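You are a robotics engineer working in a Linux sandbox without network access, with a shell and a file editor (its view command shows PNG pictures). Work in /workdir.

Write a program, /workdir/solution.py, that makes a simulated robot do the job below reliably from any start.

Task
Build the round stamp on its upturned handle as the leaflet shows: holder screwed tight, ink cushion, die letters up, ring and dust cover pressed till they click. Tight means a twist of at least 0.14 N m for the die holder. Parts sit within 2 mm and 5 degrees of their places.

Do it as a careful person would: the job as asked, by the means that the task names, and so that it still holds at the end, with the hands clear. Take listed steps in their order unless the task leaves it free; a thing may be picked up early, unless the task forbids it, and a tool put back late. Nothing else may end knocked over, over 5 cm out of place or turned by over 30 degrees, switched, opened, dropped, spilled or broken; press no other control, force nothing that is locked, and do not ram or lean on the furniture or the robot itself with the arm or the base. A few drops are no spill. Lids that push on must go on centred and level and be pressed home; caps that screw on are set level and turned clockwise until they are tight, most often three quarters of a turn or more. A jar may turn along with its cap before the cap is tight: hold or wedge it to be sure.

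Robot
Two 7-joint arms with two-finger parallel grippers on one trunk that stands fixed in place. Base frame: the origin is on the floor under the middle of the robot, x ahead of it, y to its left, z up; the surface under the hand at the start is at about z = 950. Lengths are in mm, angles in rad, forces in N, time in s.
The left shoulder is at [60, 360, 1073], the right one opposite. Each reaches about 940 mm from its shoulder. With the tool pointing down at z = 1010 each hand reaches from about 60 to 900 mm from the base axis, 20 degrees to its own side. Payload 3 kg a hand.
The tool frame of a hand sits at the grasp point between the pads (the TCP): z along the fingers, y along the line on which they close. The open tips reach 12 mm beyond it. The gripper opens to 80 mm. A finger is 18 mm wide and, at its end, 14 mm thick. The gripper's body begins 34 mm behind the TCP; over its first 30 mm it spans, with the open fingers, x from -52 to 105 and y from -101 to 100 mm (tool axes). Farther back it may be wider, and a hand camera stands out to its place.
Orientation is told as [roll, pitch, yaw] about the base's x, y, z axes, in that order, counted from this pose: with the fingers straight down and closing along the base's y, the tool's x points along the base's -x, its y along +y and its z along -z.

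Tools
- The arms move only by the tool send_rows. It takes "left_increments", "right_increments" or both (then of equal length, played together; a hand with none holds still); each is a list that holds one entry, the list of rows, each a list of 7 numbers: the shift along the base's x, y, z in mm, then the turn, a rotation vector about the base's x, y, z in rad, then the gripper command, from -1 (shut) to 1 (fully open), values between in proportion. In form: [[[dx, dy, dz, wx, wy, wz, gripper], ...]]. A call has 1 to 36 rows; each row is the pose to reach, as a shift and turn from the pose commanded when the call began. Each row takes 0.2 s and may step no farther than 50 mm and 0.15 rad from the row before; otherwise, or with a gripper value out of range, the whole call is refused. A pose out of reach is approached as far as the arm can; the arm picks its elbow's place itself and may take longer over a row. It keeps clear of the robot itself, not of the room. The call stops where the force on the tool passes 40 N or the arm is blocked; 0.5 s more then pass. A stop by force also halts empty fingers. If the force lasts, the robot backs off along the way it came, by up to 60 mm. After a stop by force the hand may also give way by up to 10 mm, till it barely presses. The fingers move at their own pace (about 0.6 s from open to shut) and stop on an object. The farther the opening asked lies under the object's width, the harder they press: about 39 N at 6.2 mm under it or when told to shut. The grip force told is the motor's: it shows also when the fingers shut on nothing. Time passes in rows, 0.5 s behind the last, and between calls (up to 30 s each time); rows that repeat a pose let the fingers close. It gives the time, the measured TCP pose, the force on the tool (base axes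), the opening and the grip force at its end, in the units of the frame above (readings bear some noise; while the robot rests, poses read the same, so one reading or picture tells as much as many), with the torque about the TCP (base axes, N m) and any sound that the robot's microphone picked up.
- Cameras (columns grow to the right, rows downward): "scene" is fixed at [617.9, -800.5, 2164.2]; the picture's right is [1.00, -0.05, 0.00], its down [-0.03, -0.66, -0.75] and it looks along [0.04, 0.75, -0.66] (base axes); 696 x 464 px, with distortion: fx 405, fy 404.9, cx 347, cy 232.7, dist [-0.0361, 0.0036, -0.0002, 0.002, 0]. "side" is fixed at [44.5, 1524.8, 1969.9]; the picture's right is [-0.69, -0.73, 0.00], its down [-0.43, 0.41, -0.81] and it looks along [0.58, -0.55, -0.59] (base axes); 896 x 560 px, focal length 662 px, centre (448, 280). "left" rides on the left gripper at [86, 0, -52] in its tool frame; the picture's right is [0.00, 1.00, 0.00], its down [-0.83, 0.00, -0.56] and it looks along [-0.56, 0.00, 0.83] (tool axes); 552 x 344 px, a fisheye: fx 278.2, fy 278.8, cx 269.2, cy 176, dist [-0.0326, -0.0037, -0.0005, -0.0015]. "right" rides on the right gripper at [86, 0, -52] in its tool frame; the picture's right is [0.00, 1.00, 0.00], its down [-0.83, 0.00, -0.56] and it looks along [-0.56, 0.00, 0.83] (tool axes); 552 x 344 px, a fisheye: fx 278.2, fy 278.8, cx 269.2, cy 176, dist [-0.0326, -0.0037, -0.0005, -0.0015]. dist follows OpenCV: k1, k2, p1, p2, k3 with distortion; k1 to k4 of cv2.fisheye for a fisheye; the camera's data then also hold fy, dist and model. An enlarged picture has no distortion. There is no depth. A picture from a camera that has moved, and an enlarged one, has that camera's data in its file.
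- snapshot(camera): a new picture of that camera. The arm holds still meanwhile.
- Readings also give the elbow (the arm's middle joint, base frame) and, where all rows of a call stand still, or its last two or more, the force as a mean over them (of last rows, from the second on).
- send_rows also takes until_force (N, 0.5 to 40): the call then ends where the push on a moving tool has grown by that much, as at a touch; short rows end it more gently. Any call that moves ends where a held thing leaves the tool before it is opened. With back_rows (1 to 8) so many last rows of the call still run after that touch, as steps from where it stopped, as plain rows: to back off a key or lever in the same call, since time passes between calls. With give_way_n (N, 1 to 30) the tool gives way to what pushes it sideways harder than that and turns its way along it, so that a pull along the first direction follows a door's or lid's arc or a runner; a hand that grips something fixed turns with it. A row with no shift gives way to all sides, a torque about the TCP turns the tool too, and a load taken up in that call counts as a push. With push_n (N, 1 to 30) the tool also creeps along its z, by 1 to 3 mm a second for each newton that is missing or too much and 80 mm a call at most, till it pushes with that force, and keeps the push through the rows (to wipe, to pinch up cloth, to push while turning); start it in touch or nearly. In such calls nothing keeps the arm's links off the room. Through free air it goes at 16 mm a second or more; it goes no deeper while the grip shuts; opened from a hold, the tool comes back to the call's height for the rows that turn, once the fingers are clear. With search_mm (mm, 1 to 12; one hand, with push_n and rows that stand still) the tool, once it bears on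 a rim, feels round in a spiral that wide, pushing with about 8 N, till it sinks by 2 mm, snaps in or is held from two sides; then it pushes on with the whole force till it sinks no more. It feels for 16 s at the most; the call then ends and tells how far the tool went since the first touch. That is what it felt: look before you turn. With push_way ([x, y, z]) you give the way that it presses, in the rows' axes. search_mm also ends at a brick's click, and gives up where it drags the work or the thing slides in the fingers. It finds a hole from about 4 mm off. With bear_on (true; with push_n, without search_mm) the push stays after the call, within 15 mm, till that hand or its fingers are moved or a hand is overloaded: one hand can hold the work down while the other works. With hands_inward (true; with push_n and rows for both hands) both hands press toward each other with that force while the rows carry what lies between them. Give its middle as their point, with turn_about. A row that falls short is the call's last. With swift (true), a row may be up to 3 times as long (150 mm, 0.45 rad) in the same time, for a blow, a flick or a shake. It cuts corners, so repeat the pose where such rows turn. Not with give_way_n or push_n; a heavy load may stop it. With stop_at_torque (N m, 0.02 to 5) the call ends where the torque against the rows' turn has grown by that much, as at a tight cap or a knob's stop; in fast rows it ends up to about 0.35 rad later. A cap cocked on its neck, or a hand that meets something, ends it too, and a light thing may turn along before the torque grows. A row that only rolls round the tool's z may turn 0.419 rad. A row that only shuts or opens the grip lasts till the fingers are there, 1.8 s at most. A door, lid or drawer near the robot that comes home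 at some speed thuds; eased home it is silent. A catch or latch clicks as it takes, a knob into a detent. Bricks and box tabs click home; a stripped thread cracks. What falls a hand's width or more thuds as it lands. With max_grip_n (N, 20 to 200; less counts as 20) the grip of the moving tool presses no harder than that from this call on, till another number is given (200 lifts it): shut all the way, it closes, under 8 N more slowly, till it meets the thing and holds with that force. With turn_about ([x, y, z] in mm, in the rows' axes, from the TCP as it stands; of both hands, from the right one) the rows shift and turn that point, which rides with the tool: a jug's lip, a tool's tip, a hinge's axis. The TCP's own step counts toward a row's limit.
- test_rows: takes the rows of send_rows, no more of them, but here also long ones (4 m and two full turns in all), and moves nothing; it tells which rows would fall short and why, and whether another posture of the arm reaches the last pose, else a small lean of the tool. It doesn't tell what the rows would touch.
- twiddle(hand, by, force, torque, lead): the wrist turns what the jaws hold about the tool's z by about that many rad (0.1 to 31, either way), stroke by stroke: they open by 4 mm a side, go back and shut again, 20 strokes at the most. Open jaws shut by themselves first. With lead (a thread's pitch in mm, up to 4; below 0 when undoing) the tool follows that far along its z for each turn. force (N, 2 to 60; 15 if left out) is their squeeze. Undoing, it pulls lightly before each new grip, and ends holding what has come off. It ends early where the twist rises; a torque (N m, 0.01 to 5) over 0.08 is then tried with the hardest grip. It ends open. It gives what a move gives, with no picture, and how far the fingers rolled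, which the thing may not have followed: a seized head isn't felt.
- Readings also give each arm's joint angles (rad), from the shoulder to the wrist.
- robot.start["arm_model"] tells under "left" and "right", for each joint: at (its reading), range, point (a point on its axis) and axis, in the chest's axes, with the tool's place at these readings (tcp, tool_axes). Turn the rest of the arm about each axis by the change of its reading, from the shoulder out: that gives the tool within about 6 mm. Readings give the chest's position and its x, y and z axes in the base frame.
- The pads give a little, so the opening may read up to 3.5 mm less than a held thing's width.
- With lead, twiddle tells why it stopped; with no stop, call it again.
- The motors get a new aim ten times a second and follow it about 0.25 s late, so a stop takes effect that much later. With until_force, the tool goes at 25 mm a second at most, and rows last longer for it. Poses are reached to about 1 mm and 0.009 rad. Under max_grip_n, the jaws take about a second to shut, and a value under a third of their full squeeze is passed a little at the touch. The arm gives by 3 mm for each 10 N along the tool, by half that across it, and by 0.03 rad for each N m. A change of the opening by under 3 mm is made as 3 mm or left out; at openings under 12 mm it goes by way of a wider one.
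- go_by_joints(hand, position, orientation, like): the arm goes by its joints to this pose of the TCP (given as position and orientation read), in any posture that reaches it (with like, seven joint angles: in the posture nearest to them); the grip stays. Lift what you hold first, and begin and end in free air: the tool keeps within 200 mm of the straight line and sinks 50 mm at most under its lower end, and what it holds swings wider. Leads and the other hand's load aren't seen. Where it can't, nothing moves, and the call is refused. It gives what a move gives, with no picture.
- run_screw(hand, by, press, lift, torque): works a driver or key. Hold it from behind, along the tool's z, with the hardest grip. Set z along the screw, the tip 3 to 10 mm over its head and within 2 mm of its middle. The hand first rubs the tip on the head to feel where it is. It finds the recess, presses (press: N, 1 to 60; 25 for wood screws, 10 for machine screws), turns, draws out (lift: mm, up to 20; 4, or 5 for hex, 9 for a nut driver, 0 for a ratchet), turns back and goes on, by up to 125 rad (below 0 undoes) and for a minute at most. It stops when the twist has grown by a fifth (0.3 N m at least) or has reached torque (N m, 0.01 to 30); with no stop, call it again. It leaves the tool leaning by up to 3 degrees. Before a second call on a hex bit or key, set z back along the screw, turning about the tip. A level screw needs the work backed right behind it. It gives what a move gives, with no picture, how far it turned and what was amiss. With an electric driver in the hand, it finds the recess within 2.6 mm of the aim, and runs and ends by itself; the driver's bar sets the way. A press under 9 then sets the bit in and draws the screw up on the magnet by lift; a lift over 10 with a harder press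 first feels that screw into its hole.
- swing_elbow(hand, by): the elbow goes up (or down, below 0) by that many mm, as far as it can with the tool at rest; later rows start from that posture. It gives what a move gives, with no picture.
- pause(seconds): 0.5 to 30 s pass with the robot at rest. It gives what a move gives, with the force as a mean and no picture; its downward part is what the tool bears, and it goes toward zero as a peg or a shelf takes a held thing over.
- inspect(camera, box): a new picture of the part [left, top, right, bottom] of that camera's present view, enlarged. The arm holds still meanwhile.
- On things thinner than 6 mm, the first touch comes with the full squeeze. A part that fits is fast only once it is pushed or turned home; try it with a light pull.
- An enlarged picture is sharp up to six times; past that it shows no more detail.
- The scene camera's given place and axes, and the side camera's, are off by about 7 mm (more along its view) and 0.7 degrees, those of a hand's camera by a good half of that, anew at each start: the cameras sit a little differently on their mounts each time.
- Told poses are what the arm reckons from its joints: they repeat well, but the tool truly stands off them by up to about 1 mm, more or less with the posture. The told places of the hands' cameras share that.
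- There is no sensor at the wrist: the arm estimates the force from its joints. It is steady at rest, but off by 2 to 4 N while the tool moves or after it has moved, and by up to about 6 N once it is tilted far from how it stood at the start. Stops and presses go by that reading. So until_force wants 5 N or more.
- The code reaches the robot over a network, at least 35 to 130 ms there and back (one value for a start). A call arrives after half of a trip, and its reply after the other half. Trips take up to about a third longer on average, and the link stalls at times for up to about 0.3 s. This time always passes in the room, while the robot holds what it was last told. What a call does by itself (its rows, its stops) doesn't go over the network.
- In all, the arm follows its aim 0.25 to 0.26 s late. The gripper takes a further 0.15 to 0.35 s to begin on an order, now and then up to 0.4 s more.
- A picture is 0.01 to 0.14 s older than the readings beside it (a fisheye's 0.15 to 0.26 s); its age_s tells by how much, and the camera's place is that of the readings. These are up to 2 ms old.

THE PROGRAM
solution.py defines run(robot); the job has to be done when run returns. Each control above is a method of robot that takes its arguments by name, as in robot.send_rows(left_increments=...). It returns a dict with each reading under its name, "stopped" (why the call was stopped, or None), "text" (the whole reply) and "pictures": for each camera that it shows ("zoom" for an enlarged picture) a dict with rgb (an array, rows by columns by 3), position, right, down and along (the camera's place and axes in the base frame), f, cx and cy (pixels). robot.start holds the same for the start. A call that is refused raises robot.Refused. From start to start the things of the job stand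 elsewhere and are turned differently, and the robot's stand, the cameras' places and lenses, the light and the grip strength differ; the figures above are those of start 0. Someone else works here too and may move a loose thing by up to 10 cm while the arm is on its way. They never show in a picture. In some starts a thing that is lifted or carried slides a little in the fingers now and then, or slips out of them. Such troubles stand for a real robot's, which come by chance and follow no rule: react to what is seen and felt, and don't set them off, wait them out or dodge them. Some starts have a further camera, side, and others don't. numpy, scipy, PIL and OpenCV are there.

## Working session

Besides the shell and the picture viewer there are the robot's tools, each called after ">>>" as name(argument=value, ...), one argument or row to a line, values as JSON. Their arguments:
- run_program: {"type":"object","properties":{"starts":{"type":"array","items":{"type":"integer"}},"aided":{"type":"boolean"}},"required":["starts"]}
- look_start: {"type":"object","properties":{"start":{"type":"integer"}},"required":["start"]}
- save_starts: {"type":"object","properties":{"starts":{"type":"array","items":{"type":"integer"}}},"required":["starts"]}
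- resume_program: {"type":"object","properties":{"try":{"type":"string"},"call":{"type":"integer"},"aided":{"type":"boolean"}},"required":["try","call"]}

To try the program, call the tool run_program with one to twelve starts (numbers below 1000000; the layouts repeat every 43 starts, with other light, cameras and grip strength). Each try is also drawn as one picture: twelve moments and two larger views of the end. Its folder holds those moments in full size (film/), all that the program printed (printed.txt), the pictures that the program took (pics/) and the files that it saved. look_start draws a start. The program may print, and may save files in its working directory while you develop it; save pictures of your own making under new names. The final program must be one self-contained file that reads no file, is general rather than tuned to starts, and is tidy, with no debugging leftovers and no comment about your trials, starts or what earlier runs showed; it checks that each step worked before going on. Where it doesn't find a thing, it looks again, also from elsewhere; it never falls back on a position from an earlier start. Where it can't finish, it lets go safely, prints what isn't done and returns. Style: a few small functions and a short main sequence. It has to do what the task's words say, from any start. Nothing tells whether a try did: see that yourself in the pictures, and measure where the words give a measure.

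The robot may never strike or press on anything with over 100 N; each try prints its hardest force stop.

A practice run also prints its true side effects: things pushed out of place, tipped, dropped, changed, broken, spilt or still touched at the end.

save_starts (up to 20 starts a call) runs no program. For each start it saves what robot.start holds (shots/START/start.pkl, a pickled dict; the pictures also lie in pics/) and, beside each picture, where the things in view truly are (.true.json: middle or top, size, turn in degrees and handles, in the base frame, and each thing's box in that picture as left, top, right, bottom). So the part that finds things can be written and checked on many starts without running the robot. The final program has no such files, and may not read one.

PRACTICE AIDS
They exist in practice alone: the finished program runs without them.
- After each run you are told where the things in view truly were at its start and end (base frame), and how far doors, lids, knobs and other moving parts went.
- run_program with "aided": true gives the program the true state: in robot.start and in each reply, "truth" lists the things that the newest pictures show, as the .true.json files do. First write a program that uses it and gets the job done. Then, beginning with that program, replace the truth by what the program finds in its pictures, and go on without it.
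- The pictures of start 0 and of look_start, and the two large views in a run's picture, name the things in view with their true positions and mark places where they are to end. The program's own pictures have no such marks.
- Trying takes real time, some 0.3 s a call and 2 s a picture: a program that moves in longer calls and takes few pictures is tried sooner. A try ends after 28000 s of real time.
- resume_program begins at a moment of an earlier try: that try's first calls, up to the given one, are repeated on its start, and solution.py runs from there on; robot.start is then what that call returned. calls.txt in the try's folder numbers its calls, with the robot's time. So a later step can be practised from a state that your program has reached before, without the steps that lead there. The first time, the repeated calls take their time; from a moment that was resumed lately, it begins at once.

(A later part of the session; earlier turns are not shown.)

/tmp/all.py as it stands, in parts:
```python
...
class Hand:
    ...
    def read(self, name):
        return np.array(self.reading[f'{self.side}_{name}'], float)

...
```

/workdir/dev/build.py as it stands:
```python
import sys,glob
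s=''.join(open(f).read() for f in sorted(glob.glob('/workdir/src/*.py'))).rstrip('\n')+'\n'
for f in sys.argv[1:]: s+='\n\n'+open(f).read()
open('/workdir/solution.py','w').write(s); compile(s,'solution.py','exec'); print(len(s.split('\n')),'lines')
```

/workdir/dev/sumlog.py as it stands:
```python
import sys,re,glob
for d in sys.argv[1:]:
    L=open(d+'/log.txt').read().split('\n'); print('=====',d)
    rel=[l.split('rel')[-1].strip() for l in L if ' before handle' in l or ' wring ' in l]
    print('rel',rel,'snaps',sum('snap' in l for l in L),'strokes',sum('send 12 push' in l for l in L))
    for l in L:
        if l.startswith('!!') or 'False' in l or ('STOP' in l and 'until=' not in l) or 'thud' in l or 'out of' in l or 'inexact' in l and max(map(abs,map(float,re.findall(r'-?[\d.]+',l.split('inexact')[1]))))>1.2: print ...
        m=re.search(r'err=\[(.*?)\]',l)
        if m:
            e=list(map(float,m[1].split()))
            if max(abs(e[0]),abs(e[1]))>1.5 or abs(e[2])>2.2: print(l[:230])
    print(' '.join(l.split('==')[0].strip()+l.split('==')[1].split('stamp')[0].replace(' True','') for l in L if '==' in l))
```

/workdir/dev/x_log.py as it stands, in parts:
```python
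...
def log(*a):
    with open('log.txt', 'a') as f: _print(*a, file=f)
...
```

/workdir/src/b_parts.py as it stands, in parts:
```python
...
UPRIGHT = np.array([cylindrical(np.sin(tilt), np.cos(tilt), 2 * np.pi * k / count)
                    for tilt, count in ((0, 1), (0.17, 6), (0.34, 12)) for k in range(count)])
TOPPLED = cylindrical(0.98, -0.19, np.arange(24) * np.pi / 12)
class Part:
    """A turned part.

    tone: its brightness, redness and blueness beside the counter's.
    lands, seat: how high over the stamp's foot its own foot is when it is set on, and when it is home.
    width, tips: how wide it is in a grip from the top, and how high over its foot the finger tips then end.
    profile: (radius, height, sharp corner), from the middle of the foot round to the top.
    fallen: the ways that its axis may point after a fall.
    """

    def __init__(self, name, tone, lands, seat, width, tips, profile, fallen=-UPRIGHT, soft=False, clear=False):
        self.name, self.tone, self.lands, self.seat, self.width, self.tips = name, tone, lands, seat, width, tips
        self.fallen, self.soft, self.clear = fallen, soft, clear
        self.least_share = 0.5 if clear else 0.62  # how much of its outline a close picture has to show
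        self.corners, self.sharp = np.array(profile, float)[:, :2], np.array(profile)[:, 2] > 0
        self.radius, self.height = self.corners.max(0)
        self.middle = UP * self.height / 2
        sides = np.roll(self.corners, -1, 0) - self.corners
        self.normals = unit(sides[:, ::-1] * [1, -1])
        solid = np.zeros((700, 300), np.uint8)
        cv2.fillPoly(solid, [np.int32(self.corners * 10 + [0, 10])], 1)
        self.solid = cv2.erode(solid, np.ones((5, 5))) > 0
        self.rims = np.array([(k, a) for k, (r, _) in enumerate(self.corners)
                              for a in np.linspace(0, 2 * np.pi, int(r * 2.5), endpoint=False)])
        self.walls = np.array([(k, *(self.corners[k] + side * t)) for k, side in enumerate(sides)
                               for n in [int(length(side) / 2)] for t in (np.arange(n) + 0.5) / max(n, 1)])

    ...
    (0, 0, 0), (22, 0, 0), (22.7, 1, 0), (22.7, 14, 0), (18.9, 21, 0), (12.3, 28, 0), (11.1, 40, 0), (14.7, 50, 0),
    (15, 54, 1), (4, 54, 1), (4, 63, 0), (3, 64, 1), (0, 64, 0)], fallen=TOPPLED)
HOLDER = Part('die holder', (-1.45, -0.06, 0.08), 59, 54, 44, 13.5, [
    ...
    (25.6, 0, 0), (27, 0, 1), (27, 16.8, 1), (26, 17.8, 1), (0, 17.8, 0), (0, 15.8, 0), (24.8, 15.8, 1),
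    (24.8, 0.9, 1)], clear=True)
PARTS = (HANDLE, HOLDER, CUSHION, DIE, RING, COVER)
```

View /workdir/pics/a.png

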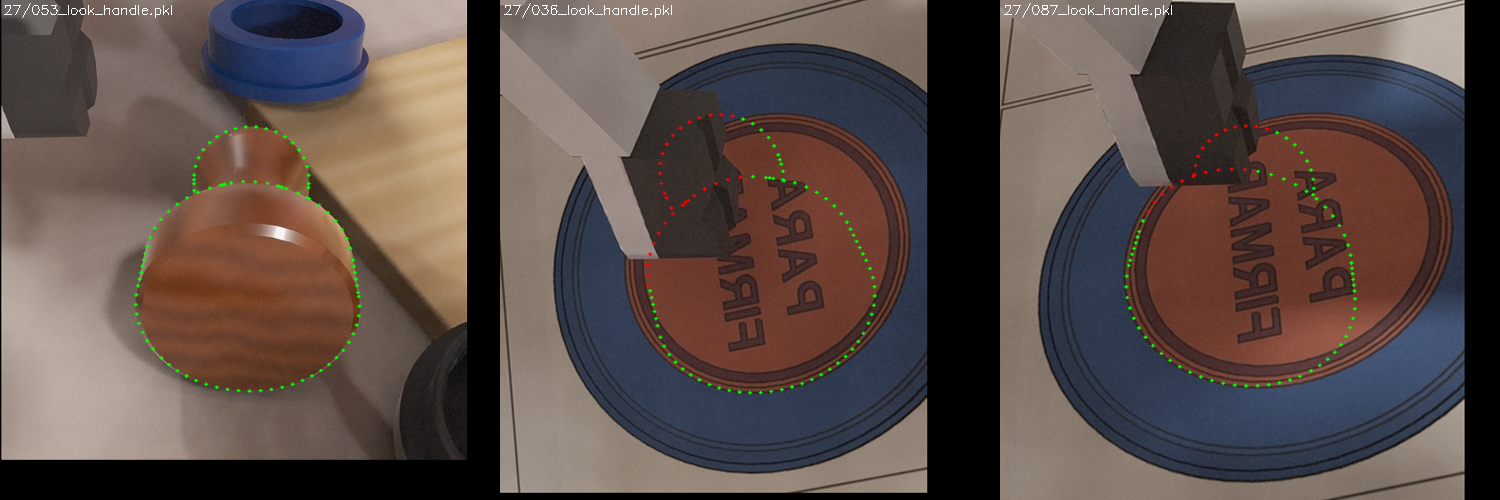

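```bash
cd /workdir && grep -h " hold " runs/03[12]_start*/log.txt | awk '{print $5,$6,$7,$8}' | sed 's/off=.*//' | sort | awk '{k=$1" "($1=="handle"?"":$2); gsub(/[^0-9.]/,"",$NF); a[k]=a[k]" "$NF} END{for(k in a) print k":"a[k]}'; python3 - <<'EOF'
def sub(f,a,b):
    s=open(f).read(); assert s.count(a)==1,(f,a,s.count(a)); open(f,'w').write(s.replace(a,b))
sub('src/b_parts.py',"""    def __init__(self, name, tone, lands, seat, width, tips, profile, fallen=-UPRIGHT, soft=False, clear=False):
        self.name, self.tone, self.lands, self.seat, self.width, self.tips = name, tone, lands, seat, width, tips
        self.fallen, self.soft, self.clear = fallen, soft, clear
        self.least_share = 0.5 if clear else 0.62  # how much of its outline a close picture has to show
""","""    def __init__(self, name, tone, lands, seat, width, tips, profile,
                 fallen=-UPRIGHT, least_share=0.62, soft=False, clear=False):
        self.name, self.tone, self.lands, self.seat, self.width, self.tips = name, tone, lands, seat, width, tips
        self.fallen, self.least_share, self.soft, self.clear = fallen, least_share, soft, clear
""")
sub('src/b_parts.py',"""    fallen: the ways that its axis may point after a fall.
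""","""    fallen: the ways that its axis may point after a fall.
    least_share: how much of its outline a close picture has to show.
""")
sub('src/b_parts.py',"fallen=TOPPLED)","fallen=TOPPLED, least_share=0.7)")
sub('src/b_parts.py',"(24.8, 0.9, 1)], clear=True)","(24.8, 0.9, 1)], least_share=0.5, clear=True)")
EOF
python3 dev/build.py dev/x_log.py
```

```text
rubber die: 0.71 0.86 0.86 0.87 0.88 0.89 0.89 0.91
ink cushion: 0.88 0.89 0.89 0.89 0.89 0.91 0.9
retaining ring: 0.88 0.89 0.93 0.9 0.9 0.9 0.9
dust cover: 0.65 0.66 0.66 0.68 0.75 0.7 0.7
handle : 0.78 0.82 0.82 0.84 0.85 0.85 0.85
die holder: 0.84 0.85 0.85 0.86 0.86 0.86 0.88
1144 lines
```

>>> run_program(
  starts=[27,37,12,17],
  aided=true,
)

```text
start 27: the program ran to its end; ended at 490 s after 268 calls; force stops 0; side effects: none; picture: runs/033_start27/film.png
truly, at the start (base frame, mm): stamp handle middle [739.0, 212.0, 982.0], turned -86.0 degrees; ink cushion middle [725.0, 0.0, 973.0], turned -90.0 degrees; rubber die middle [725.0, -80.0, 974.0], turned -90.0 degrees; die holder middle [723.0, 130.0, 969.0], turned 166.0 degrees; retaining ring middle [862.0, 98.0, 964.0], turned -13.0 degrees; dust cover middle [795.0, -100.0, 968.0], turned 82.0 degrees; invoice book middle [628.0, 300.0, 954.0], turned -90.0 degrees; ink pad middle [620.0, -130.0, 957.0], turned -90.0 degrees; order book middle [628.0, 500.0, 954.0], turned -90.0 degrees; copia fiel stamp middle [608.0, 0.0, 980.0], turned -90.0 degrees; tape dispenser middle [896.0, -220.0, 989.0], turned -94.0 degrees; tape dispenser roll middle [940.0, -224.0, 1022.0], turned to 0.0 degrees (shut 0.0, open 360.0); pagado stamp middle [608.0, 100.0, 980.0], turned -90.0 degrees; stamp parts board middle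 [765.0, 0.0, 960.0], turned -90.0 degrees; round stamp leaflet middle [868.0, 474.0, 1083.0], turned -89.0 degrees; pink counter display middle [1054.0, -211.0, 1092.0], turned -90.0 degrees
truly, at the end (base frame, mm): stamp handle middle [452.0, -58.0, 982.0], turned -76.0 degrees; ink cushion middle [452.0, -58.0, 1021.0], turned -63.0 degrees; rubber die middle [452.0, -58.0, 1028.0], turned -140.0 degrees; die holder middle [452.0, -58.0, 1016.0], turned 178.0 degrees; retaining ring middle [452.0, -58.0, 1024.0], turned 73.0 degrees; dust cover middle [452.0, -58.0, 1029.0], turned 107.0 degrees
truly, parts that move: tape dispenser roll turns from 0 (shut) to 360 (open) degrees: 0 at the start, 0 to 0 on the way, 0 at the end

start 37: the program ran to its end; ended at 533 s after 304 calls; force stops 0; side effects: none; picture: runs/033_start37/film.png
truly, at the start (base frame, mm): stamp handle middle [589.0, 132.0, 982.0], turned -75.0 degrees; ink cushion middle [585.0, -83.0, 973.0], turned -91.0 degrees; rubber die middle [584.0, -163.0, 974.0], turned -91.0 degrees; die holder middle [583.0, 17.0, 971.0], turned 80.0 degrees; retaining ring middle [665.0, -11.0, 966.0], turned -142.0 degrees; dust cover middle [692.0, -133.0, 968.0], turned 26.0 degrees; round stamp leaflet middle [670.0, 393.0, 1083.0], turned -93.0 degrees; invoice book middle [478.0, 200.0, 954.0], turned -90.0 degrees; copia fiel stamp middle [458.0, -100.0, 980.0], turned -90.0 degrees; ink pad middle [470.0, -230.0, 957.0], turned -90.0 degrees; pagado stamp middle [458.0, 0.0, 980.0], turned -90.0 degrees; red jar lid middle [915.0, 184.0, 1124.0], turned -90.0 degrees; order book middle [478.0, 400.0, 954.0], turned -90.0 degrees; highlighter middle [887.0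, 174.0, 1051.0], turned 19.0 degrees; stamp parts board middle [625.0, -84.0, 960.0], turned -91.0 degrees; highlighter middle [895.0, 206.0, 1038.0], turned -48.0 degrees
truly, at the end (base frame, mm): stamp handle middle [320.0, -57.0, 982.0], turned -82.0 degrees; ink cushion middle [321.0, -57.0, 1021.0], turned -93.0 degrees; rubber die middle [320.0, -57.0, 1028.0], turned -107.0 degrees; die holder middle [320.0, -57.0, 1016.0], turned 87.0 degrees; retaining ring middle [320.0, -57.0, 1024.0], turned -112.0 degrees; dust cover middle [320.0, -57.0, 1029.0], turned 33.0 degrees; order book middle [478.0, 400.0, 954.0], turned -90.0 degrees; ink pad middle [470.0, -230.0, 957.0], turned -90.0 degrees; invoice book middle [478.0, 200.0, 954.0], turned -90.0 degrees; bank card middle [475.0, 600.0, 951.0], turned -98.0 degrees; round stamp leaflet middle [670.0, 393.0, 1083.0], turned -93.0 degrees
truly, parts that move: tape dispenser roll turns from 0 (shut) to 360 (open) degrees: 0 at the start, 0 to 0 on the way, 0 at the end
77 the handle is not where it was; looking again

start 12: the program ran to its end; ended at 467 s after 274 calls; force stops 0; side effects: none; picture: runs/033_start12/film.png
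truly, at the start (base frame, mm): stamp handle middle [732.0, 124.0, 982.0], turned -95.0 degrees; ink cushion middle [696.0, -108.0, 973.0], turned -85.0 degrees; rubber die middle [704.0, -188.0, 974.0], turned -85.0 degrees; die holder middle [769.0, 33.0, 968.0], turned 157.0 degrees; retaining ring middle [797.0, -154.0, 966.0], turned -12.0 degrees; dust cover middle [656.0, 9.0, 965.0], turned -139.0 degrees; ink pad middle [570.0, -230.0, 957.0], turned -90.0 degrees; copia fiel stamp middle [558.0, -100.0, 980.0], turned -90.0 degrees; invoice book middle [578.0, 200.0, 954.0], turned -90.0 degrees; stamp parts board middle [736.0, -104.0, 960.0], turned -85.0 degrees; tape dispenser roll middle [890.0, -324.0, 1022.0], turned to 0.0 degrees (shut 0.0, open 360.0); tape dispenser middle [846.0, -320.0, 989.0], turned -94.0 degrees; order book middle [578.0, 400.0, 954.0], turned -90.0 degrees; round stamp leaflet middle [774.0, 387.0, 1083.0], turned -93.0 degrees; pagado stamp middle [558.0, 0.0, 980.0], turned -90.0 degrees; pink counter display middle [1004.0, -311.0, 1092.0], turned -90.0 degrees
truly, at the end (base frame, mm): stamp handle middle [404.0, -53.0, 982.0], turned 93.0 degrees; ink cushion middle [404.0, -53.0, 1021.0], turned -86.0 degrees; rubber die middle [404.0, -53.0, 1028.0], turned -135.0 degrees; die holder middle [404.0, -53.0, 1016.0], turned 165.0 degrees; retaining ring middle [404.0, -53.0, 1024.0], turned 47.0 degrees; dust cover middle [404.0, -53.0, 1029.0], turned 175.0 degrees; order book middle [578.0, 400.0, 954.0], turned -90.0 degrees
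truly, parts that move: tape dispenser roll turns from 0 (shut) to 360 (open) degrees: 0 at the start, 0 to 0 on the way, 0 at the end

start 17: the program ran to its end; ended at 464 s after 265 calls; force stops 0; side effects: none; picture: runs/033_start17/film.png
truly, at the start (base frame, mm): stamp handle middle [582.0, 56.0, 982.0], turned -94.0 degrees; ink cushion middle [590.0, -128.0, 973.0], turned -99.0 degrees; rubber die middle [578.0, -207.0, 974.0], turned -99.0 degrees; die holder middle [523.0, -23.0, 962.0], turned 103.0 degrees; retaining ring middle [707.0, -17.0, 965.0], turned -177.0 degrees; dust cover middle [697.0, -175.0, 968.0], turned 129.0 degrees; copia fiel stamp middle [458.0, -150.0, 980.0], turned -90.0 degrees; ink pad middle [470.0, -280.0, 957.0], turned -90.0 degrees; invoice book middle [478.0, 150.0, 954.0], turned -90.0 degrees; stamp parts board middle [630.0, -134.0, 960.0], turned -99.0 degrees; round stamp leaflet middle [703.0, 390.0, 1083.0], turned -97.0 degrees; order book middle [478.0, 350.0, 954.0], turned -90.0 degrees; pagado stamp middle [458.0, -50.0, 980.0], turned -90.0 degrees; tape dispenser roll middle [790.0, -374.0, 1022.0], turned to 0.0 degrees (shut 0.0, open 360.0); tape dispenser middle [745.0, -371.0, 989.0], turned -94.0 degrees; red jar lid middle [915.0, 134.0, 1124.0], turned -90.0 degrees
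truly, at the end (base frame, mm): stamp handle middle [323.0, -57.0, 982.0], turned -110.0 degrees; ink cushion middle [323.0, -57.0, 1021.0], turned -90.0 degrees; rubber die middle [323.0, -57.0, 1028.0], turned -142.0 degrees; die holder middle [323.0, -57.0, 1016.0], turned 155.0 degrees; retaining ring middle [323.0, -57.0, 1024.0], turned 178.0 degrees; dust cover middle [323.0, -57.0, 1029.0], turned 135.0 degrees; order book middle [478.0, 350.0, 954.0], turned -90.0 degrees; ink pad middle [470.0, -280.0, 957.0], turned -90.0 degrees; bank card middle [475.0, 550.0, 951.0], turned -98.0 degrees; copia fiel stamp middle [458.0, -150.0, 980.0], turned -90.0 degrees
truly, parts that move: tape dispenser roll turns from 0 (shut) to 360 (open) degrees: 0 at the start, 0 to 0 on the way, 0 at the end
```

```bash
cd /workdir && python3 dev/sumlog.py runs/033_start*; sed -n 1,200p runs/033_start27/log.txt | cut -c1-200 | head -90
```

```text
===== runs/033_start12
rel ['71.0', '71.0'] snaps 2 strokes 6
100.8 handle  286.9 die holder  332.6 ink cushion  370.9 rubber die  417.5 retaining ring  464.0 dust cover 
===== runs/033_start17
rel ['265.0', '266.0'] snaps 2 strokes 6
99.4 handle  288.0 die holder  326.0 ink cushion  366.0 rubber die  409.8 retaining ring  460.8 dust cover 
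===== runs/033_start27
rel ['253.0', '253.0'] snaps 2 strokes 6
106.0 handle  300.6 die holder  340.6 ink cushion  384.3 rubber die  436.5 retaining ring  486.5 dust cover 
===== runs/033_start37
rel ['169.0', '169.0'] snaps 2 strokes 6
!! the handle is not where it was; looking again
175.6 handle  357.2 die holder  391.6 ink cushion  430.6 rubber die  479.1 retaining ring  530.0 dust cover 
  46.6 survey handle=[739. 214. 944.]/0 holder=[723. 128. 951.]/17 cushion=[725.   0. 964.]/1 die=[725. -80. 966.]/6 ring=[861.  99. 951.]/14 cover=[ 795. -101.  954.]/3
  81.0 l #19 look handle share [0.81] at=[739.38 212.31 950.18] d=[ 0.04 -1.9   5.73] tilt=0.0 err=[0.38 0.31 0.18] ttilt=0
  86.2 l   send 14 until=6 p [ 739.7  212.7 1005.2] yaw=-1.57 F [-1.2  1.   0.5] Tz 0.1 w 45.8  
  89.9 l   inexact [-0.48 -0.51  0.42]
  91.9 l grip handle [ 738.9  211.8 1005.3] lean [0. 0.] yaw=-1.57 w 28.3 F [-1.3  1.2  0.2] 
  96.8 l #20 hold handle share [0.88] off=[0.48 0.23 0.13] z=[ 0.  0. -1.] w=28.3 err=[ 0.31 -0.1   0.66] ttilt=0 
 101.2 l   send 18 until=6 p [ 445.4  -52.5 1005.2] yaw=-1.64 F [ 0.7 -0.1  0.4] Tz 0.1 w 28.3 STOP row 11  
 102.7 l   send 11 until=7 p [ 446.4  -53.6 1005.3] yaw=-1.64 F [ 0.8 -0.1  0. ] Tz -0.05 w 28.3 STOP row 5 ( 
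 104.5 l   back from [ 445.6  -52.7 1005.1]
 106.0 l #21 look handle share [0.81] at=[445.18 -52.36 950.05] d=[-1.45  0.65 -0.31] tilt=0.0 err=[ 0.18 -0.36  0.05] ttilt=0
 106.0 == handle True stamp [445.18 -52.36 950.05]
 109.7 l #22 look die holder share [0.84] at=[723.28 126.24 957.19] d=[-0.   -1.66  6.02] tilt=15.9 err=[ 0.31 -0.4  -0.03] ttilt=15
 114.7 l   send 13 until=6 p [723.6 133.4 982.8] yaw=-1.57 F [0.6 0.6 0.9] Tz 0.15 w 60.2  
 119.4 l grip die holder [723.4 133.1 982.6] lean [-0.28 -0.  ] yaw=-1.57 w 42.7 F [0.7 1.1 0.1] 
 124.2 l #23 hold die holder share [0.84] off=[1.63 0.19 2.28] z=[-0.03  0.   -1.  ] w=42.7 err=[ 0.68 -0.68  0.16] ttilt=2 
 124.2 l #24 look handle share [0.85] at=[445.78 -52.6  949.88] d=[ 0.6  -0.24 -0.18] tilt=0.0 err=[ 0.78 -0.6  -0.12] ttilt=0
 129.8 l   send 17 until=6 p [ 445.5  -53.2 1038.1] yaw=-1.64 F [ 1.   0.4 -0.2] Tz 0.1 w 42.7 STOP row 15  
 131.3 l   send 5 until=7 p [ 445.9  -53.2 1037.9] yaw=-1.63 F [0.9 1.  0.2] Tz 0.18 w 42.7 STOP row 4 ( 
 131.3 l lower True (59, array([ 0.38,  0.04, 59.4 ]))
 131.3 l before handle [446.0, -52.0, 982.0] -89.0 holder [446.0, -52.0, 1021.0] 164.0 rel 253.0
 135.7 l   send 18 push_=15 p [ 446.   -52.6 1037.2] yaw=-3.20 F [-0.3  1.4 14.5] Tz 0.09 w 42.7  
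 140.2 l   back from [ 445.6  -52.5 1037.2]
 145.1 l #26 look die holder share [0.85] at=[ 446.38  -52.76 1008.99] d=[ 0.22 -0.2   5.12] tilt=0.0 err=[0.38 0.24 0.24] ttilt=0
 155.8 l   send 20 until=6 p [ 446.8  -52.2 1033.1] yaw=0.71 F [0.2 0.8 0.7] Tz 0.15 w 50.8 STOP row 19  
 157.4 l   send 5 until=7 p [ 446.7  -52.3 1033.1] yaw=0.71 F [0.1 0.9 0.7] Tz 0.13 w 50.8 STOP row 4 ( 
 159.2 l grip die holder [ 446.7  -52.3 1033.2] lean [-0.  0.] yaw=0.72 w 42.7 F [-0.1  1.1  0.1] 
 161.1 l   send 6 push_=30 p [ 447.   -52.6 1033.1] yaw=0.72 F [-5.6  7.7 30.5] Tz 0.13 w 42.7  
 164.9 l   send 12 push_=30 p [ 447.5  -53.5 1031.9] yaw=-3.99 F [-3.1  4.9 29. ] Tz 0.19 w 42.7  
 164.9 l stroke handle [448.0, -54.0, 982.0] -92.0 holder [448.0, -54.0, 1020.0] 165.0 rel 257.0
 176.2 l   send 8 until=6 p [ 446.8  -52.9 1032.6] yaw=0.71 F [0.  0.9 0. ] Tz 0.1 w 49.7 STOP row 4 ( 
 177.8 l   send 6 until=7 p [ 447.1  -53.6 1032.2] yaw=0.71 F [-0.6  0.5  0.3] Tz 0.1 w 49.7 STOP row 5 ( 
 179.8 l grip die holder [ 447.   -53.5 1032.4] lean [-0.  0.] yaw=0.71 w 42.7 F [-0.6  0.5 -0.6] 
 181.7 l   send 6 push_=30 p [ 447.6  -54.1 1032.2] yaw=0.71 F [-6.1  7.5 30.7] Tz 0.08 w 42.7  
 185.6 l   send 12 push_=30 p [ 448.9  -54.8 1031.2] yaw=-3.99 F [-1.8  4.6 30.8] Tz 0.09 w 42.7  
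 185.6 l stroke handle [448.0, -55.0, 982.0] -92.0 holder [448.0, -55.0, 1019.0] -104.0 rel 348.0
 197.2 l   send 8 until=6 p [ 448.2  -54.6 1031.5] yaw=0.71 F [-0.9  0.5  0.4] Tz 0.15 w 49.7 STOP row 5 ( 
 198.7 l   send 6 until=7 p [ 448.1  -54.4 1031.4] yaw=0.71 F [-0.1  0.9  0. ] Tz 0.15 w 49.7 STOP row 4 ( 
 200.7 l grip die holder [ 447.8  -53.8 1031.6] lean [-0.  0.] yaw=0.71 w 42.7 F [0.2 1.3 2. ] 
 202.6 l   send 6 push_=30 p [ 448.   -54.1 1031.4] yaw=0.71 F [-5.2  7.8 30.8] Tz 0.15 w 42.7  
 206.4 l   send 12 push_=30 p [ 448.9  -55.3 1030.3] yaw=-3.99 F [-1.9  1.9 27.8] Tz 0.2 w 42.7  
 206.4 l stroke handle [449.0, -55.0, 982.0] -95.0 holder [449.0, -55.0, 1018.0] -13.0 rel 82.0
 218.5 l   send 8 until=6 p [ 448.3  -54.2 1030.6] yaw=0.72 F [ 0.3 -0.1  0.4] Tz 0.04 w 49.7 STOP row 5 ( 
 220.1 l   send 6 until=7 p [ 448.2  -54.4 1030.6] yaw=0.71 F [ 0.2 -0.1  0.4] Tz 0.06 w 49.7 STOP row 4 ( 
 222.1 l grip die holder [ 448.1  -54.3 1030.7] lean [ 0. -0.] yaw=0.71 w 42.7 F [0.1 0.1 2.4] 
 223.9 l   send 6 push_=30 p [ 448.2  -54.5 1030.7] yaw=0.71 F [-4.7  6.2 29.6] Tz 0.05 w 42.7  
 227.8 l   send 12 push_=30 p [ 449.1  -55.7 1029.8] yaw=-3.99 F [-2.   4.3 31.4] Tz -0.01 w 42.7  
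 227.8 l stroke handle [449.0, -55.0, 982.0] -99.0 holder [449.0, -56.0, 1017.0] 76.0 rel 175.0
 238.7 l   send 7 until=6 p [ 449.2  -55.4 1029.4] yaw=0.71 F [ 0.3  0.1 -1. ] Tz 0.06 w 49.7 STOP row 6 ( 
 240.3 l   send 6 until=7 p [ 449.2  -55.4 1029.4] yaw=0.71 F [ 0.7 -0.1 -0.8] Tz 0.05 w 49.7 STOP row 5 ( 
 242.4 l grip die holder [ 449.3  -55.5 1029.6] lean [-0.  0.] yaw=0.71 w 42.7 F [ 0.2  0.1 -1.2] 
 244.2 l   send 6 push_=30 p [ 449.5  -56.  1029.4] yaw=0.71 F [-3.6  5.2 29.6] Tz 0.08 w 42.7  
 248.1 l   send 12 push_=30 p [ 451.6  -57.9 1028.1] yaw=-3.99 F [ 2.4 -3.2 27.6] Tz 0.24 w 42.7  
 248.1 l stroke handle [451.0, -58.0, 982.0] -106.0 holder [451.0, -58.0, 1016.0] 165.0 rel 271.0
 259.0 l   send 7 until=6 p [ 449.8  -56.3 1028.6] yaw=0.71 F [ 0.2  1.2 -0.3] Tz 0.2 w 49.7 STOP row 4 ( 
 260.5 l   send 7 until=7 p [ 450.   -56.7 1028.5] yaw=0.71 F [0.4 0.4 0.1] Tz 0.17 w 49.7 STOP row 4 ( 
 262.6 l grip die holder [ 450.   -56.1 1028.8] lean [-0.  0.] yaw=0.71 w 43.0 F [0.5 0.6 2.3] 
 264.4 l   send 6 push_=30 p [ 450.1  -56.7 1028.6] yaw=0.71 F [-2.3  3.9 30. ] Tz 0.1 w 43.0  
 268.3 l   send 12 push_=30 p [ 450.9  -59.8 1028.6] yaw=-3.98 F [-0.6 -2.8 31.7] Tz 0.24 w 43.0  
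 268.3 l stroke handle [451.0, -60.0, 982.0] 5.0 holder [451.0, -60.0, 1016.0] -93.0 rel 262.0
 279.0 l   send 8 until=6 p [ 450.6  -57.4 1028.8] yaw=0.71 F [-1.5 -0.1 -0.1] Tz 0.16 w 50.0 STOP row 5 ( 
 280.4 l   send 6 until=7 p [ 450.6  -57.8 1028.7] yaw=0.71 F [-1.6  0.   0.3] Tz 0.04 w 50.0 STOP row 4 ( 
 282.4 l grip die holder [ 450.4  -57.3 1028.7] lean [ 0. -0.] yaw=0.71 w 43.4 F [-1.5  0.2  2.2] 
 284.2 l   send 6 push_=30 p [ 450.5  -57.5 1028.6] yaw=0.71 F [-4.8  4.7 31.2] Tz 0.06 w 43.4  
 285.7 l   send 4 p [ 450.7  -59.8 1028.5] yaw=0.33 F [-2.5 -0.7 32.2] Tz 0.26 w 43.4  
 287.1 l   send 4 p [ 451.9  -60.8 1028.5] yaw=-0.06 F [-1.2 -0.5 36.2] Tz 0.4 w 43.4  
 288.5 l   send 4 p [ 451.9  -61.3 1028.4] yaw=-0.45 F [-1.  -2.2 35.2] Tz 0.43 w 43.4  
 290.0 l   send 4 p [ 451.   -62.2 1028.2] yaw=-0.84 F [-1.1 -5.1 36.5] Tz 0.24 w 43.4  
 290.0 l wring True handle [451.0, -62.0, 982.0] -75.0 holder [451.0, -62.0, 1016.0] 178.0 rel 253.0
 296.7 l   back from [ 450.5  -56.8 1030.8]
 300.6 l #34 look die holder share [0.85] at=[ 451.38  -57.79 1004.19] d=[0.38 4.41 0.31] tilt=0.0 err=[0.38 0.21 0.44] ttilt=0
 300.6 == die holder True stamp [451.38 -57.79 949.88]
 303.8 l #35 look ink cushion share [0.96] at=[724.82  -0.06 969.6 ] d=[-0.29 -0.49  5.55] tilt=0.0 err=[-0.18 -0.06  0.1 ] ttilt=0
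 308.9 l   send 14 until=6 p [724.6  -0.4 984.9] yaw=-2.09 F [0.6 1.7 0.5] Tz 0.18 w 54.2  
 312.7 l   inexact [-0.92  0.56 -0.7 ]
 314.7 l grip ink cushion [723.9   0.4 984.2] lean [-0.  0.] yaw=-2.10 w 36.0 F [ 0.9  1.4 -0.4] 
 319.2 l #36 hold ink cushion share [0.9] off=[-0.01  0.11 -1.17] z=[-0. -0. -1.] w=36.0 err=[0.28 0.43 0.17] ttilt=1 
 319.2 l #37 look die holder share [0.86] at=[ 451.83  -57.64 1003.81] d=[ 0.45  0.14 -0.07] tilt=0.0 err=[0.83 0.36 0.06] ttilt=0
 325.8 l   send 15 until=6 p [ 451.4  -57.6 1041. ] yaw=-1.64 F [-0.1  0.3  1. ] Tz 0.14 w 36.0 STOP row 14  
 327.2 l   send 5 until=7 p [ 451.3  -57.7 1041. ] yaw=-1.64 F [0.2 0.1 0.8] Tz 0.08 w 36.0 STOP row 4 ( 
 327.2 l lower True (76, array([-0.45, -0.07, 77.06]))
 329.1 l   back from [ 451.3  -57.7 1041. ]
 331.8 l #38 look die holder share [0.86] at=[ 451.34  -57.87 1004.34] d=[-0.04 -0.16  0.52] tilt=0.0 err=[0.34 0.13 0.59] ttilt=0
 337.8 l   send 18 until=6 p [ 451.1  -57.8 1036.5] yaw=-1.64 F [0.2 0.1 0. ] Tz 0.06 w 0.0 STOP row 17  
 339.3 l   send 5 until=7 p [ 451.1  -57.9 1036.5] yaw=-1.64 F [ 0.2  0.5 -0.2] Tz 0.05 w 0.0 STOP row 5 ( 
 339.3 l   back from [ 451.1  -57.9 1036.5]
 340.6 == ink cushion True stamp [451.34 -57.87 949.81]
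 349.4 r #39 look rubber die share [0.9] at=[725.05 -79.97 970.56] d=[ 0.24 -0.42  4.63] tilt=0.0 err=[0.05 0.03 0.86] ttilt=0
 354.6 r   send 14 until=6 p [724.9 -80.  985. ] yaw=2.36 F [0.  1.3 2.2] Tz 0.33 w 53.9  
 358.1 r grip rubber die [724.9 -80.  985. ] lean [0. 0.] yaw=2.35 w 35.0 F [0.1 0.7 2.1] 
 362.6 r #40 hold rubber die share [0.89] off=[-0.02 -0.1   0.19] z=[ 0.01 -0.   -1.  ] w=35.0 err=[0.03 0.21 0.51] ttilt=0 
```

```bash
cd /workdir && cat >> dev/x_log.py <<'EOF'
import resource
_run0 = run
def run(robot):
    _run0(robot)
    log('END', 'rss', resource.getrusage(resource.RUSAGE_SELF).ru_maxrss // 1024, 'cpu', round(time.process_time()))
EOF
sed -i "s/if l.startswith('!!') or/if l.startswith(('!!','END')) or/" dev/sumlog.py; sed -n 1,8p runs/032_start27/log.txt | cut -c1-250; python3 dev/build.py dev/x_log.py
```

```text
  47.0 survey handle=[739. 214. 945.]/0 holder=[723. 127. 952.]/18 cushion=[725.   0. 964.]/1 die=[725. -80. 966.]/3 ring=[861.  99. 951.]/13 cover=[ 795. -101.  955.]/5
  81.5 l #19 look handle share [0.8] at=[739.46 212.04 950.1 ] d=[ 0.02 -2.07  5.53] tilt=0.0 err=[0.46 0.04 0.1 ] ttilt=0
  86.9 l   send 14 until=6 p [ 739.8  212.7 1004.9] yaw=-1.83 F [-0.1  1.3  0.3] Tz -0.01 w 45.8  
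  92.6 l grip handle [ 739.1  212.5 1004.3] lean [-0.  0.] yaw=-1.83 w 28.0 F [-0.7  1.5  0.2] 
  93.8 l   send 4 p [ 739.3  211.4 1050.6] yaw=-1.83 F [-0.6 -0.8 -0.4] Tz -0.14 w 0.0 STOP row 4 (left hand): the held thing left the tool; the commanded pose is now the measured one 
!! the handle is not in the fingers; looking again
  95.6 l   back from [ 739.4  211.3 1050.5]
 139.6 survey handle=[795. 301. 996.]/98 holder=[723. 128. 951.]/14 cushion=[725.   0. 964.]/2 die=[725. -80. 966.]/4 ring=[861.  99. 951.]/14 cover=[ 796. -101.  955.]/6
1149 lines
```

>>> run_program(
  starts=[18,19,20,22,23,24,25,26],
  aided=true,
)

```text
start 18: the program ran to its end; ended at 569 s after 311 calls; force stops 0; side effects: none; picture: runs/034_start18/film.png
truly, at the start (base frame, mm): stamp handle middle [718.0, 117.0, 982.0], turned -99.0 degrees; ink cushion middle [699.0, -103.0, 973.0], turned -92.0 degrees; rubber die middle [695.0, -183.0, 974.0], turned -92.0 degrees; die holder middle [664.0, 9.0, 971.0], turned -38.0 degrees; retaining ring middle [762.0, -26.0, 966.0], turned -58.0 degrees; dust cover middle [794.0, -208.0, 968.0], turned 47.0 degrees; ink pad middle [570.0, -230.0, 957.0], turned -90.0 degrees; copia fiel stamp middle [558.0, -100.0, 980.0], turned -90.0 degrees; invoice book middle [578.0, 200.0, 954.0], turned -90.0 degrees; round stamp leaflet middle [765.0, 409.0, 1083.0], turned -90.0 degrees; stamp parts board middle [739.0, -105.0, 960.0], turned -92.0 degrees; order book middle [578.0, 400.0, 954.0], turned -90.0 degrees; tape dispenser middle [846.0, -320.0, 989.0], turned -94.0 degrees; tape dispenser roll middle [890.0, -324.0, 1022.0], turned to 0.0 degrees (shut 0.0, open 360.0); pagado stamp middle [558.0,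 0.0, 980.0], turned -90.0 degrees; pink counter display middle [1004.0, -311.0, 1092.0], turned -90.0 degrees
truly, at the end (base frame, mm): stamp handle middle [405.0, 88.0, 982.0], turned 141.0 degrees; ink cushion middle [405.0, 88.0, 1021.0], turned -85.0 degrees; rubber die middle [405.0, 88.0, 1028.0], turned -89.0 degrees; die holder middle [405.0, 88.0, 1016.0], turned -62.0 degrees; retaining ring middle [405.0, 88.0, 1024.0], turned -63.0 degrees; dust cover middle [405.0, 88.0, 1029.0], turned 18.0 degrees; order book middle [578.0, 400.0, 954.0], turned -90.0 degrees
truly, parts that move: tape dispenser roll turns from 0 (shut) to 360 (open) degrees: 0 at the start, 0 to 0 on the way, 0 at the end
100 the handle is not in the fingers; looking again

start 19: the program ran to its end; ended at 583 s after 320 calls; force stops 0; side effects: none; picture: runs/034_start19/film.png
truly, at the start (base frame, mm): stamp handle middle [610.0, 165.0, 982.0], turned -78.0 degrees; ink cushion middle [581.0, -54.0, 973.0], turned -85.0 degrees; rubber die middle [588.0, -134.0, 974.0], turned -85.0 degrees; die holder middle [667.0, 84.0, 969.0], turned 4.0 degrees; retaining ring middle [589.0, 22.0, 966.0], turned 83.0 degrees; dust cover middle [702.0, -37.0, 968.0], turned -26.0 degrees; round stamp leaflet middle [665.0, 454.0, 1083.0], turned -90.0 degrees; invoice book middle [478.0, 250.0, 954.0], turned -90.0 degrees; stamp parts board middle [621.0, -51.0, 960.0], turned -85.0 degrees; ink pad middle [470.0, -180.0, 957.0], turned -90.0 degrees; copia fiel stamp middle [458.0, -50.0, 980.0], turned -90.0 degrees; order book middle [478.0, 450.0, 954.0], turned -90.0 degrees; tape dispenser roll middle [790.0, -274.0, 1022.0], turned to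 0.0 degrees (shut 0.0, open 360.0); tape dispenser middle [745.0, -271.0, 989.0], turned -94.0 degrees; pagado stamp middle [458.0, 50.0, 980.0], turned -90.0 degrees; pink counter display middle [904.0, -261.0, 1092.0], turned -90.0 degrees
truly, at the end (base frame, mm): stamp handle middle [317.0, -61.0, 982.0], turned -151.0 degrees; ink cushion middle [317.0, -60.0, 1021.0], turned -61.0 degrees; rubber die middle [316.0, -61.0, 1028.0], turned 79.0 degrees; die holder middle [317.0, -61.0, 1016.0], turned -39.0 degrees; retaining ring middle [317.0, -61.0, 1024.0], turned 61.0 degrees; dust cover middle [317.0, -61.0, 1029.0], turned 4.0 degrees; order book middle [478.0, 450.0, 954.0], turned -90.0 degrees; invoice book middle [478.0, 250.0, 954.0], turned -90.0 degrees; ink pad middle [470.0, -180.0, 957.0], turned -90.0 degrees; round stamp leaflet middle [665.0, 454.0, 1083.0], turned -90.0 degrees
truly, parts that move: tape dispenser roll turns from 0 (shut) to 360 (open) degrees: 0 at the start, 0 to 0 on the way, 0 at the end
344 the rubber die is not in the fingers; looking again

start 20: the program ran to its end; ended at 465 s after 266 calls; force stops 0; side effects: none; picture: runs/034_start20/film.png
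truly, at the start (base frame, mm): stamp handle middle [625.0, 225.0, 982.0], turned -101.0 degrees; ink cushion middle [658.0, 46.0, 973.0], turned -98.0 degrees; rubber die middle [646.0, -33.0, 974.0], turned -98.0 degrees; die holder middle [618.0, 140.0, 969.0], turned -129.0 degrees; retaining ring middle [761.0, 156.0, 965.0], turned 44.0 degrees; dust cover middle [761.0, 63.0, 968.0], turned 22.0 degrees; invoice book middle [528.0, 350.0, 954.0], turned -90.0 degrees; pagado stamp middle [508.0, 150.0, 980.0], turned -90.0 degrees; ink pad middle [520.0, -80.0, 957.0], turned -90.0 degrees; copia fiel stamp middle [508.0, 50.0, 980.0], turned -90.0 degrees; order book middle [528.0, 550.0, 954.0], turned -90.0 degrees; stamp parts board middle [697.0, 40.0, 960.0], turned -98.0 degrees; round stamp leaflet middle [731.0, 523.0, 1083.0], turned -100.0 degrees
truly, at the end (base frame, mm): stamp handle middle [358.0, -61.0, 982.0], turned -144.0 degrees; ink cushion middle [358.0, -61.0, 1021.0], turned -96.0 degrees; rubber die middle [358.0, -61.0, 1028.0], turned -111.0 degrees; die holder middle [358.0, -61.0, 1016.0], turned -97.0 degrees; retaining ring middle [358.0, -61.0, 1024.0], turned 63.0 degrees; dust cover middle [358.0, -61.0, 1029.0], turned 26.0 degrees; invoice book middle [528.0, 350.0, 954.0], turned -90.0 degrees; order book middle [528.0, 550.0, 954.0], turned -90.0 degrees
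truly, parts that move: tape dispenser roll turns from 0 (shut) to 360 (open) degrees: 0 at the start, 0 to 0 on the way, 0 at the end

start 22: the program ran to its end; ended at 622 s after 348 calls; force stops 0; side effects: none; picture: runs/034_start22/film.png
truly, at the start (base frame, mm): stamp handle middle [696.0, 68.0, 982.0], turned -81.0 degrees; ink cushion middle [685.0, -154.0, 973.0], turned -89.0 degrees; rubber die middle [687.0, -234.0, 974.0], turned -89.0 degrees; die holder middle [622.0, -29.0, 968.0], turned -157.0 degrees; retaining ring middle [803.0, -34.0, 963.0], turned -45.0 degrees; dust cover middle [813.0, -175.0, 967.0], turned -172.0 degrees; invoice book middle [578.0, 150.0, 954.0], turned -90.0 degrees; copia fiel stamp middle [558.0, -150.0, 980.0], turned -90.0 degrees; ink pad middle [570.0, -280.0, 957.0], turned -90.0 degrees; order book middle [578.0, 350.0, 954.0], turned -90.0 degrees; pagado stamp middle [558.0, -50.0, 980.0], turned -90.0 degrees; stamp parts board middle [725.0, -154.0, 960.0], turned -89.0 degrees; round stamp leaflet middle [775.0, 376.0, 1083.0], turned -84.0 degrees
truly, at the end (base frame, mm): stamp handle middle [403.0, -54.0, 982.0], turned -89.0 degrees; ink cushion middle [403.0, -53.0, 1021.0], turned -88.0 degrees; rubber die middle [403.0, -54.0, 1028.0], turned -90.0 degrees; die holder middle [403.0, -54.0, 1016.0], turned 119.0 degrees; retaining ring middle [403.0, -54.0, 1024.0], turned -1.0 degrees; dust cover middle [403.0, -54.0, 1029.0], turned 113.0 degrees; order book middle [578.0, 350.0, 954.0], turned -90.0 degrees; ink pad middle [570.0, -280.0, 957.0], turned -90.0 degrees
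truly, parts that move: tape dispenser roll turns from 0 (shut) to 360 (open) degrees: 0 at the start, 0 to 0 on the way, 0 at the end
78 the handle is not where it was; looking again
504 the dust cover is not where it was; looking again

start 23: the program ran to its end; ended at 480 s after 279 calls; force stops 1, the hardest at 40 N; side effects: none; picture: runs/034_start23/film.png
truly, at the start (base frame, mm): stamp handle middle [625.0, 96.0, 982.0], turned -81.0 degrees; ink cushion middle [575.0, -150.0, 973.0], turned -90.0 degrees; rubber die middle [575.0, -230.0, 974.0], turned -90.0 degrees; die holder middle [614.0, -19.0, 969.0], turned 31.0 degrees; retaining ring middle [660.0, -176.0, 966.0], turned -168.0 degrees; dust cover middle [666.0, -254.0, 968.0], turned -100.0 degrees; ink pad middle [470.0, -280.0, 957.0], turned -90.0 degrees; copia fiel stamp middle [458.0, -150.0, 980.0], turned -90.0 degrees; invoice book middle [478.0, 150.0, 954.0], turned -90.0 degrees; stamp parts board middle [615.0, -150.0, 960.0], turned -90.0 degrees; pagado stamp middle [458.0, -50.0, 980.0], turned -90.0 degrees; tape dispenser middle [746.0, -370.0, 989.0], turned -94.0 degrees; tape dispenser roll middle [790.0, -374.0, 1022.0], turned to 0.0 degrees (shut 0.0, open 360.0); round stamp leaflet middle [678.0, 362.0, 1083.0], turned -93.0 degrees; order book middle [478.0, 350.0, 954.0], turned -90.0 degrees
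truly, at the end (base frame, mm): stamp handle middle [327.0, -65.0, 982.0], turned 18.0 degrees; ink cushion middle [327.0, -64.0, 1021.0], turned -80.0 degrees; rubber die middle [326.0, -65.0, 1028.0], turned -86.0 degrees; die holder middle [327.0, -65.0, 1016.0], turned -80.0 degrees; retaining ring middle [327.0, -65.0, 1024.0], turned -146.0 degrees; dust cover middle [327.0, -65.0, 1029.0], turned -65.0 degrees; order book middle [478.0, 350.0, 954.0], turned -90.0 degrees; ink pad middle [470.0, -280.0, 957.0], turned -90.0 degrees; bank card middle [475.0, 550.0, 951.0], turned -98.0 degrees; copia fiel stamp middle [458.0, -150.0, 980.0], turned -90.0 degrees
truly, parts that move: tape dispenser roll turns from 0 (shut) to 360 (open) degrees: 0 at the start, 0 to 0 on the way, 0 at the end

start 24: the program ran to its end; ended at 550 s after 313 calls; force stops 0; side effects: none; picture: runs/034_start24/film.png
truly, at the start (base frame, mm): stamp handle middle [624.0, 267.0, 982.0], turned -105.0 degrees; ink cushion middle [649.0, 16.0, 973.0], turned -84.0 degrees; rubber die middle [657.0, -64.0, 974.0], turned -84.0 degrees; die holder middle [713.0, 147.0, 970.0], turned -14.0 degrees; retaining ring middle [758.0, 29.0, 966.0], turned 173.0 degrees; dust cover middle [756.0, -74.0, 968.0], turned -163.0 degrees; tape dispenser roll middle [840.0, -174.0, 1022.0], turned to 0.0 degrees (shut 0.0, open 360.0); tape dispenser middle [796.0, -171.0, 989.0], turned -94.0 degrees; ink pad middle [520.0, -80.0, 957.0], turned -90.0 degrees; pink counter display middle [954.0, -161.0, 1092.0], turned -90.0 degrees; stamp parts board middle [689.0, 19.0, 960.0], turned -84.0 degrees; invoice book middle [528.0, 350.0, 954.0], turned -90.0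 degrees; pagado stamp middle [508.0, 150.0, 980.0], turned -90.0 degrees; copia fiel stamp middle [508.0, 50.0, 980.0], turned -90.0 degrees; ballpoint pen middle [985.0, -35.0, 1048.0], turned -139.0 degrees; ballpoint pen middle [979.0, -21.0, 1042.0], turned -172.0 degrees
truly, at the end (base frame, mm): stamp handle middle [355.0, -62.0, 982.0], turned -132.0 degrees; ink cushion middle [355.0, -62.0, 1021.0], turned -91.0 degrees; rubber die middle [355.0, -62.0, 1028.0], turned -112.0 degrees; die holder middle [355.0, -62.0, 1016.0], turned 45.0 degrees; retaining ring middle [355.0, -62.0, 1024.0], turned -169.0 degrees; dust cover middle [355.0, -62.0, 1029.0], turned -145.0 degrees; invoice book middle [528.0, 350.0, 954.0], turned -90.0 degrees; order book middle [528.0, 550.0, 954.0], turned -90.0 degrees
truly, parts that move: tape dispenser roll turns from 0 (shut) to 360 (open) degrees: 0 at the start, 0 to 0 on the way, 0 at the end
119 the die holder is not in the fingers; looking again

start 25: the program ran to its end; ended at 682 s after 364 calls; force stops 0; side effects: none; picture: runs/034_start25/film.png
truly, at the start (base frame, mm): stamp handle middle [721.0, 244.0, 982.0], turned -92.0 degrees; ink cushion middle [689.0, -25.0, 973.0], turned -81.0 degrees; rubber die middle [703.0, -104.0, 974.0], turned -81.0 degrees; die holder middle [721.0, 96.0, 971.0], turned -164.0 degrees; retaining ring middle [638.0, 64.0, 966.0], turned -172.0 degrees; dust cover middle [797.0, -1.0, 968.0], turned 104.0 degrees; round stamp leaflet middle [757.0, 500.0, 1083.0], turned -90.0 degrees; order book middle [578.0, 500.0, 954.0], turned -90.0 degrees; invoice book middle [578.0, 300.0, 954.0], turned -90.0 degrees; ink pad middle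 [570.0, -130.0, 957.0], turned -90.0 degrees; copia fiel stamp middle [558.0, 0.0, 980.0], turned -90.0 degrees; pagado stamp middle [558.0, 100.0, 980.0], turned -90.0 degrees; stamp parts board middle [729.0, -19.0, 960.0], turned -81.0 degrees; bank card middle [575.0, 700.0, 951.0], turned -98.0 degrees; tape dispenser middle [845.0, -221.0, 989.0], turned -94.0 degrees; tape dispenser roll middle [890.0, -224.0, 1022.0], turned to 0.0 degrees (shut 0.0, open 360.0)
truly, at the end (base frame, mm): stamp handle middle [406.0, -49.0, 982.0], turned -173.0 degrees; ink cushion middle [406.0, -50.0, 1021.0], turned -99.0 degrees; rubber die middle [406.0, -49.0, 1028.0], turned -17.0 degrees; die holder middle [406.0, -49.0, 1016.0], turned -124.0 degrees; retaining ring middle [406.0, -49.0, 1024.0], turned 162.0 degrees; dust cover middle [406.0, -49.0, 1029.0], turned 68.0 degrees; invoice book middle [578.0, 300.0, 954.0], turned -90.0 degrees; order book middle [578.0, 500.0, 954.0], turned -90.0 degrees
truly, parts that move: tape dispenser roll turns from 0 (shut) to 360 (open) degrees: 0 at the start, 0 to 0 on the way, 0 at the end
185 the fingers did not get a proper hold of the die holder; looking again
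472 the rubber die is not in the fingers; looking again

start 26: the program ran to its end; ended at 1205 s after 644 calls; force stops 1, the hardest at 40 N; side effects: none; picture: runs/034_start26/film.png
truly, at the start (base frame, mm): stamp handle middle [676.0, 230.0, 982.0], turned -88.0 degrees; ink cushion middle [671.0, -4.0, 973.0], turned -91.0 degrees; rubber die middle [669.0, -84.0, 974.0], turned -91.0 degrees; die holder middle [684.0, 126.0, 969.0], turned -24.0 degrees; retaining ring middle [803.0, 83.0, 965.0], turned 66.0 degrees; dust cover middle [807.0, -107.0, 964.0], turned 90.0 degrees; invoice book middle [578.0, 300.0, 954.0], turned -90.0 degrees; round stamp leaflet middle [769.0, 494.0, 1083.0], turned -88.0 degrees; order book middle [578.0, 500.0, 954.0], turned -90.0 degrees; ink pad middle [570.0, -130.0, 957.0], turned -90.0 degrees; copia fiel stamp middle [558.0, 0.0, 980.0], turned -90.0 degrees; pagado stamp middle [558.0, 100.0, 980.0], turned -90.0 degrees; stamp parts board middle [711.0, -5.0, 960.0], turned -91.0 degrees; tape dispenser roll middle [890.0, -224.0, 1022.0], turned to 0.0 degrees (shut 0.0, open 360.0)
truly, at the end (base frame, mm): stamp handle middle [404.0, -60.0, 982.0], turned 178.0 degrees; ink cushion middle [404.0, -61.0, 1021.0], turned -69.0 degrees; rubber die middle [404.0, -60.0, 1028.0], turned -126.0 degrees; die holder middle [404.0, -60.0, 1016.0], turned 139.0 degrees; retaining ring middle [404.0, -60.0, 1024.0], turned -71.0 degrees; dust cover middle [404.0, -60.0, 1029.0], turned 29.0 degrees; invoice book middle [578.0, 300.0, 954.0], turned -90.0 degrees; order book middle [578.0, 500.0, 954.0], turned -90.0 degrees
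truly, parts that move: tape dispenser roll turns from 0 (shut) to 360 (open) degrees: 0 at the start, 0 to 0 on the way, 0 at the end
121 the die holder is not in the fingers; looking again
504 the retaining ring is not in the fingers; looking again
590 the fingers met something beside the retaining ring; looking again
672 the fingers met something beside the retaining ring; looking again
753 the fingers met something beside the retaining ring; looking again
839 the fingers met something beside the retaining ring; looking again
925 the right hand did not get there; looking again
1085 the dust cover is not where it was; looking again
```

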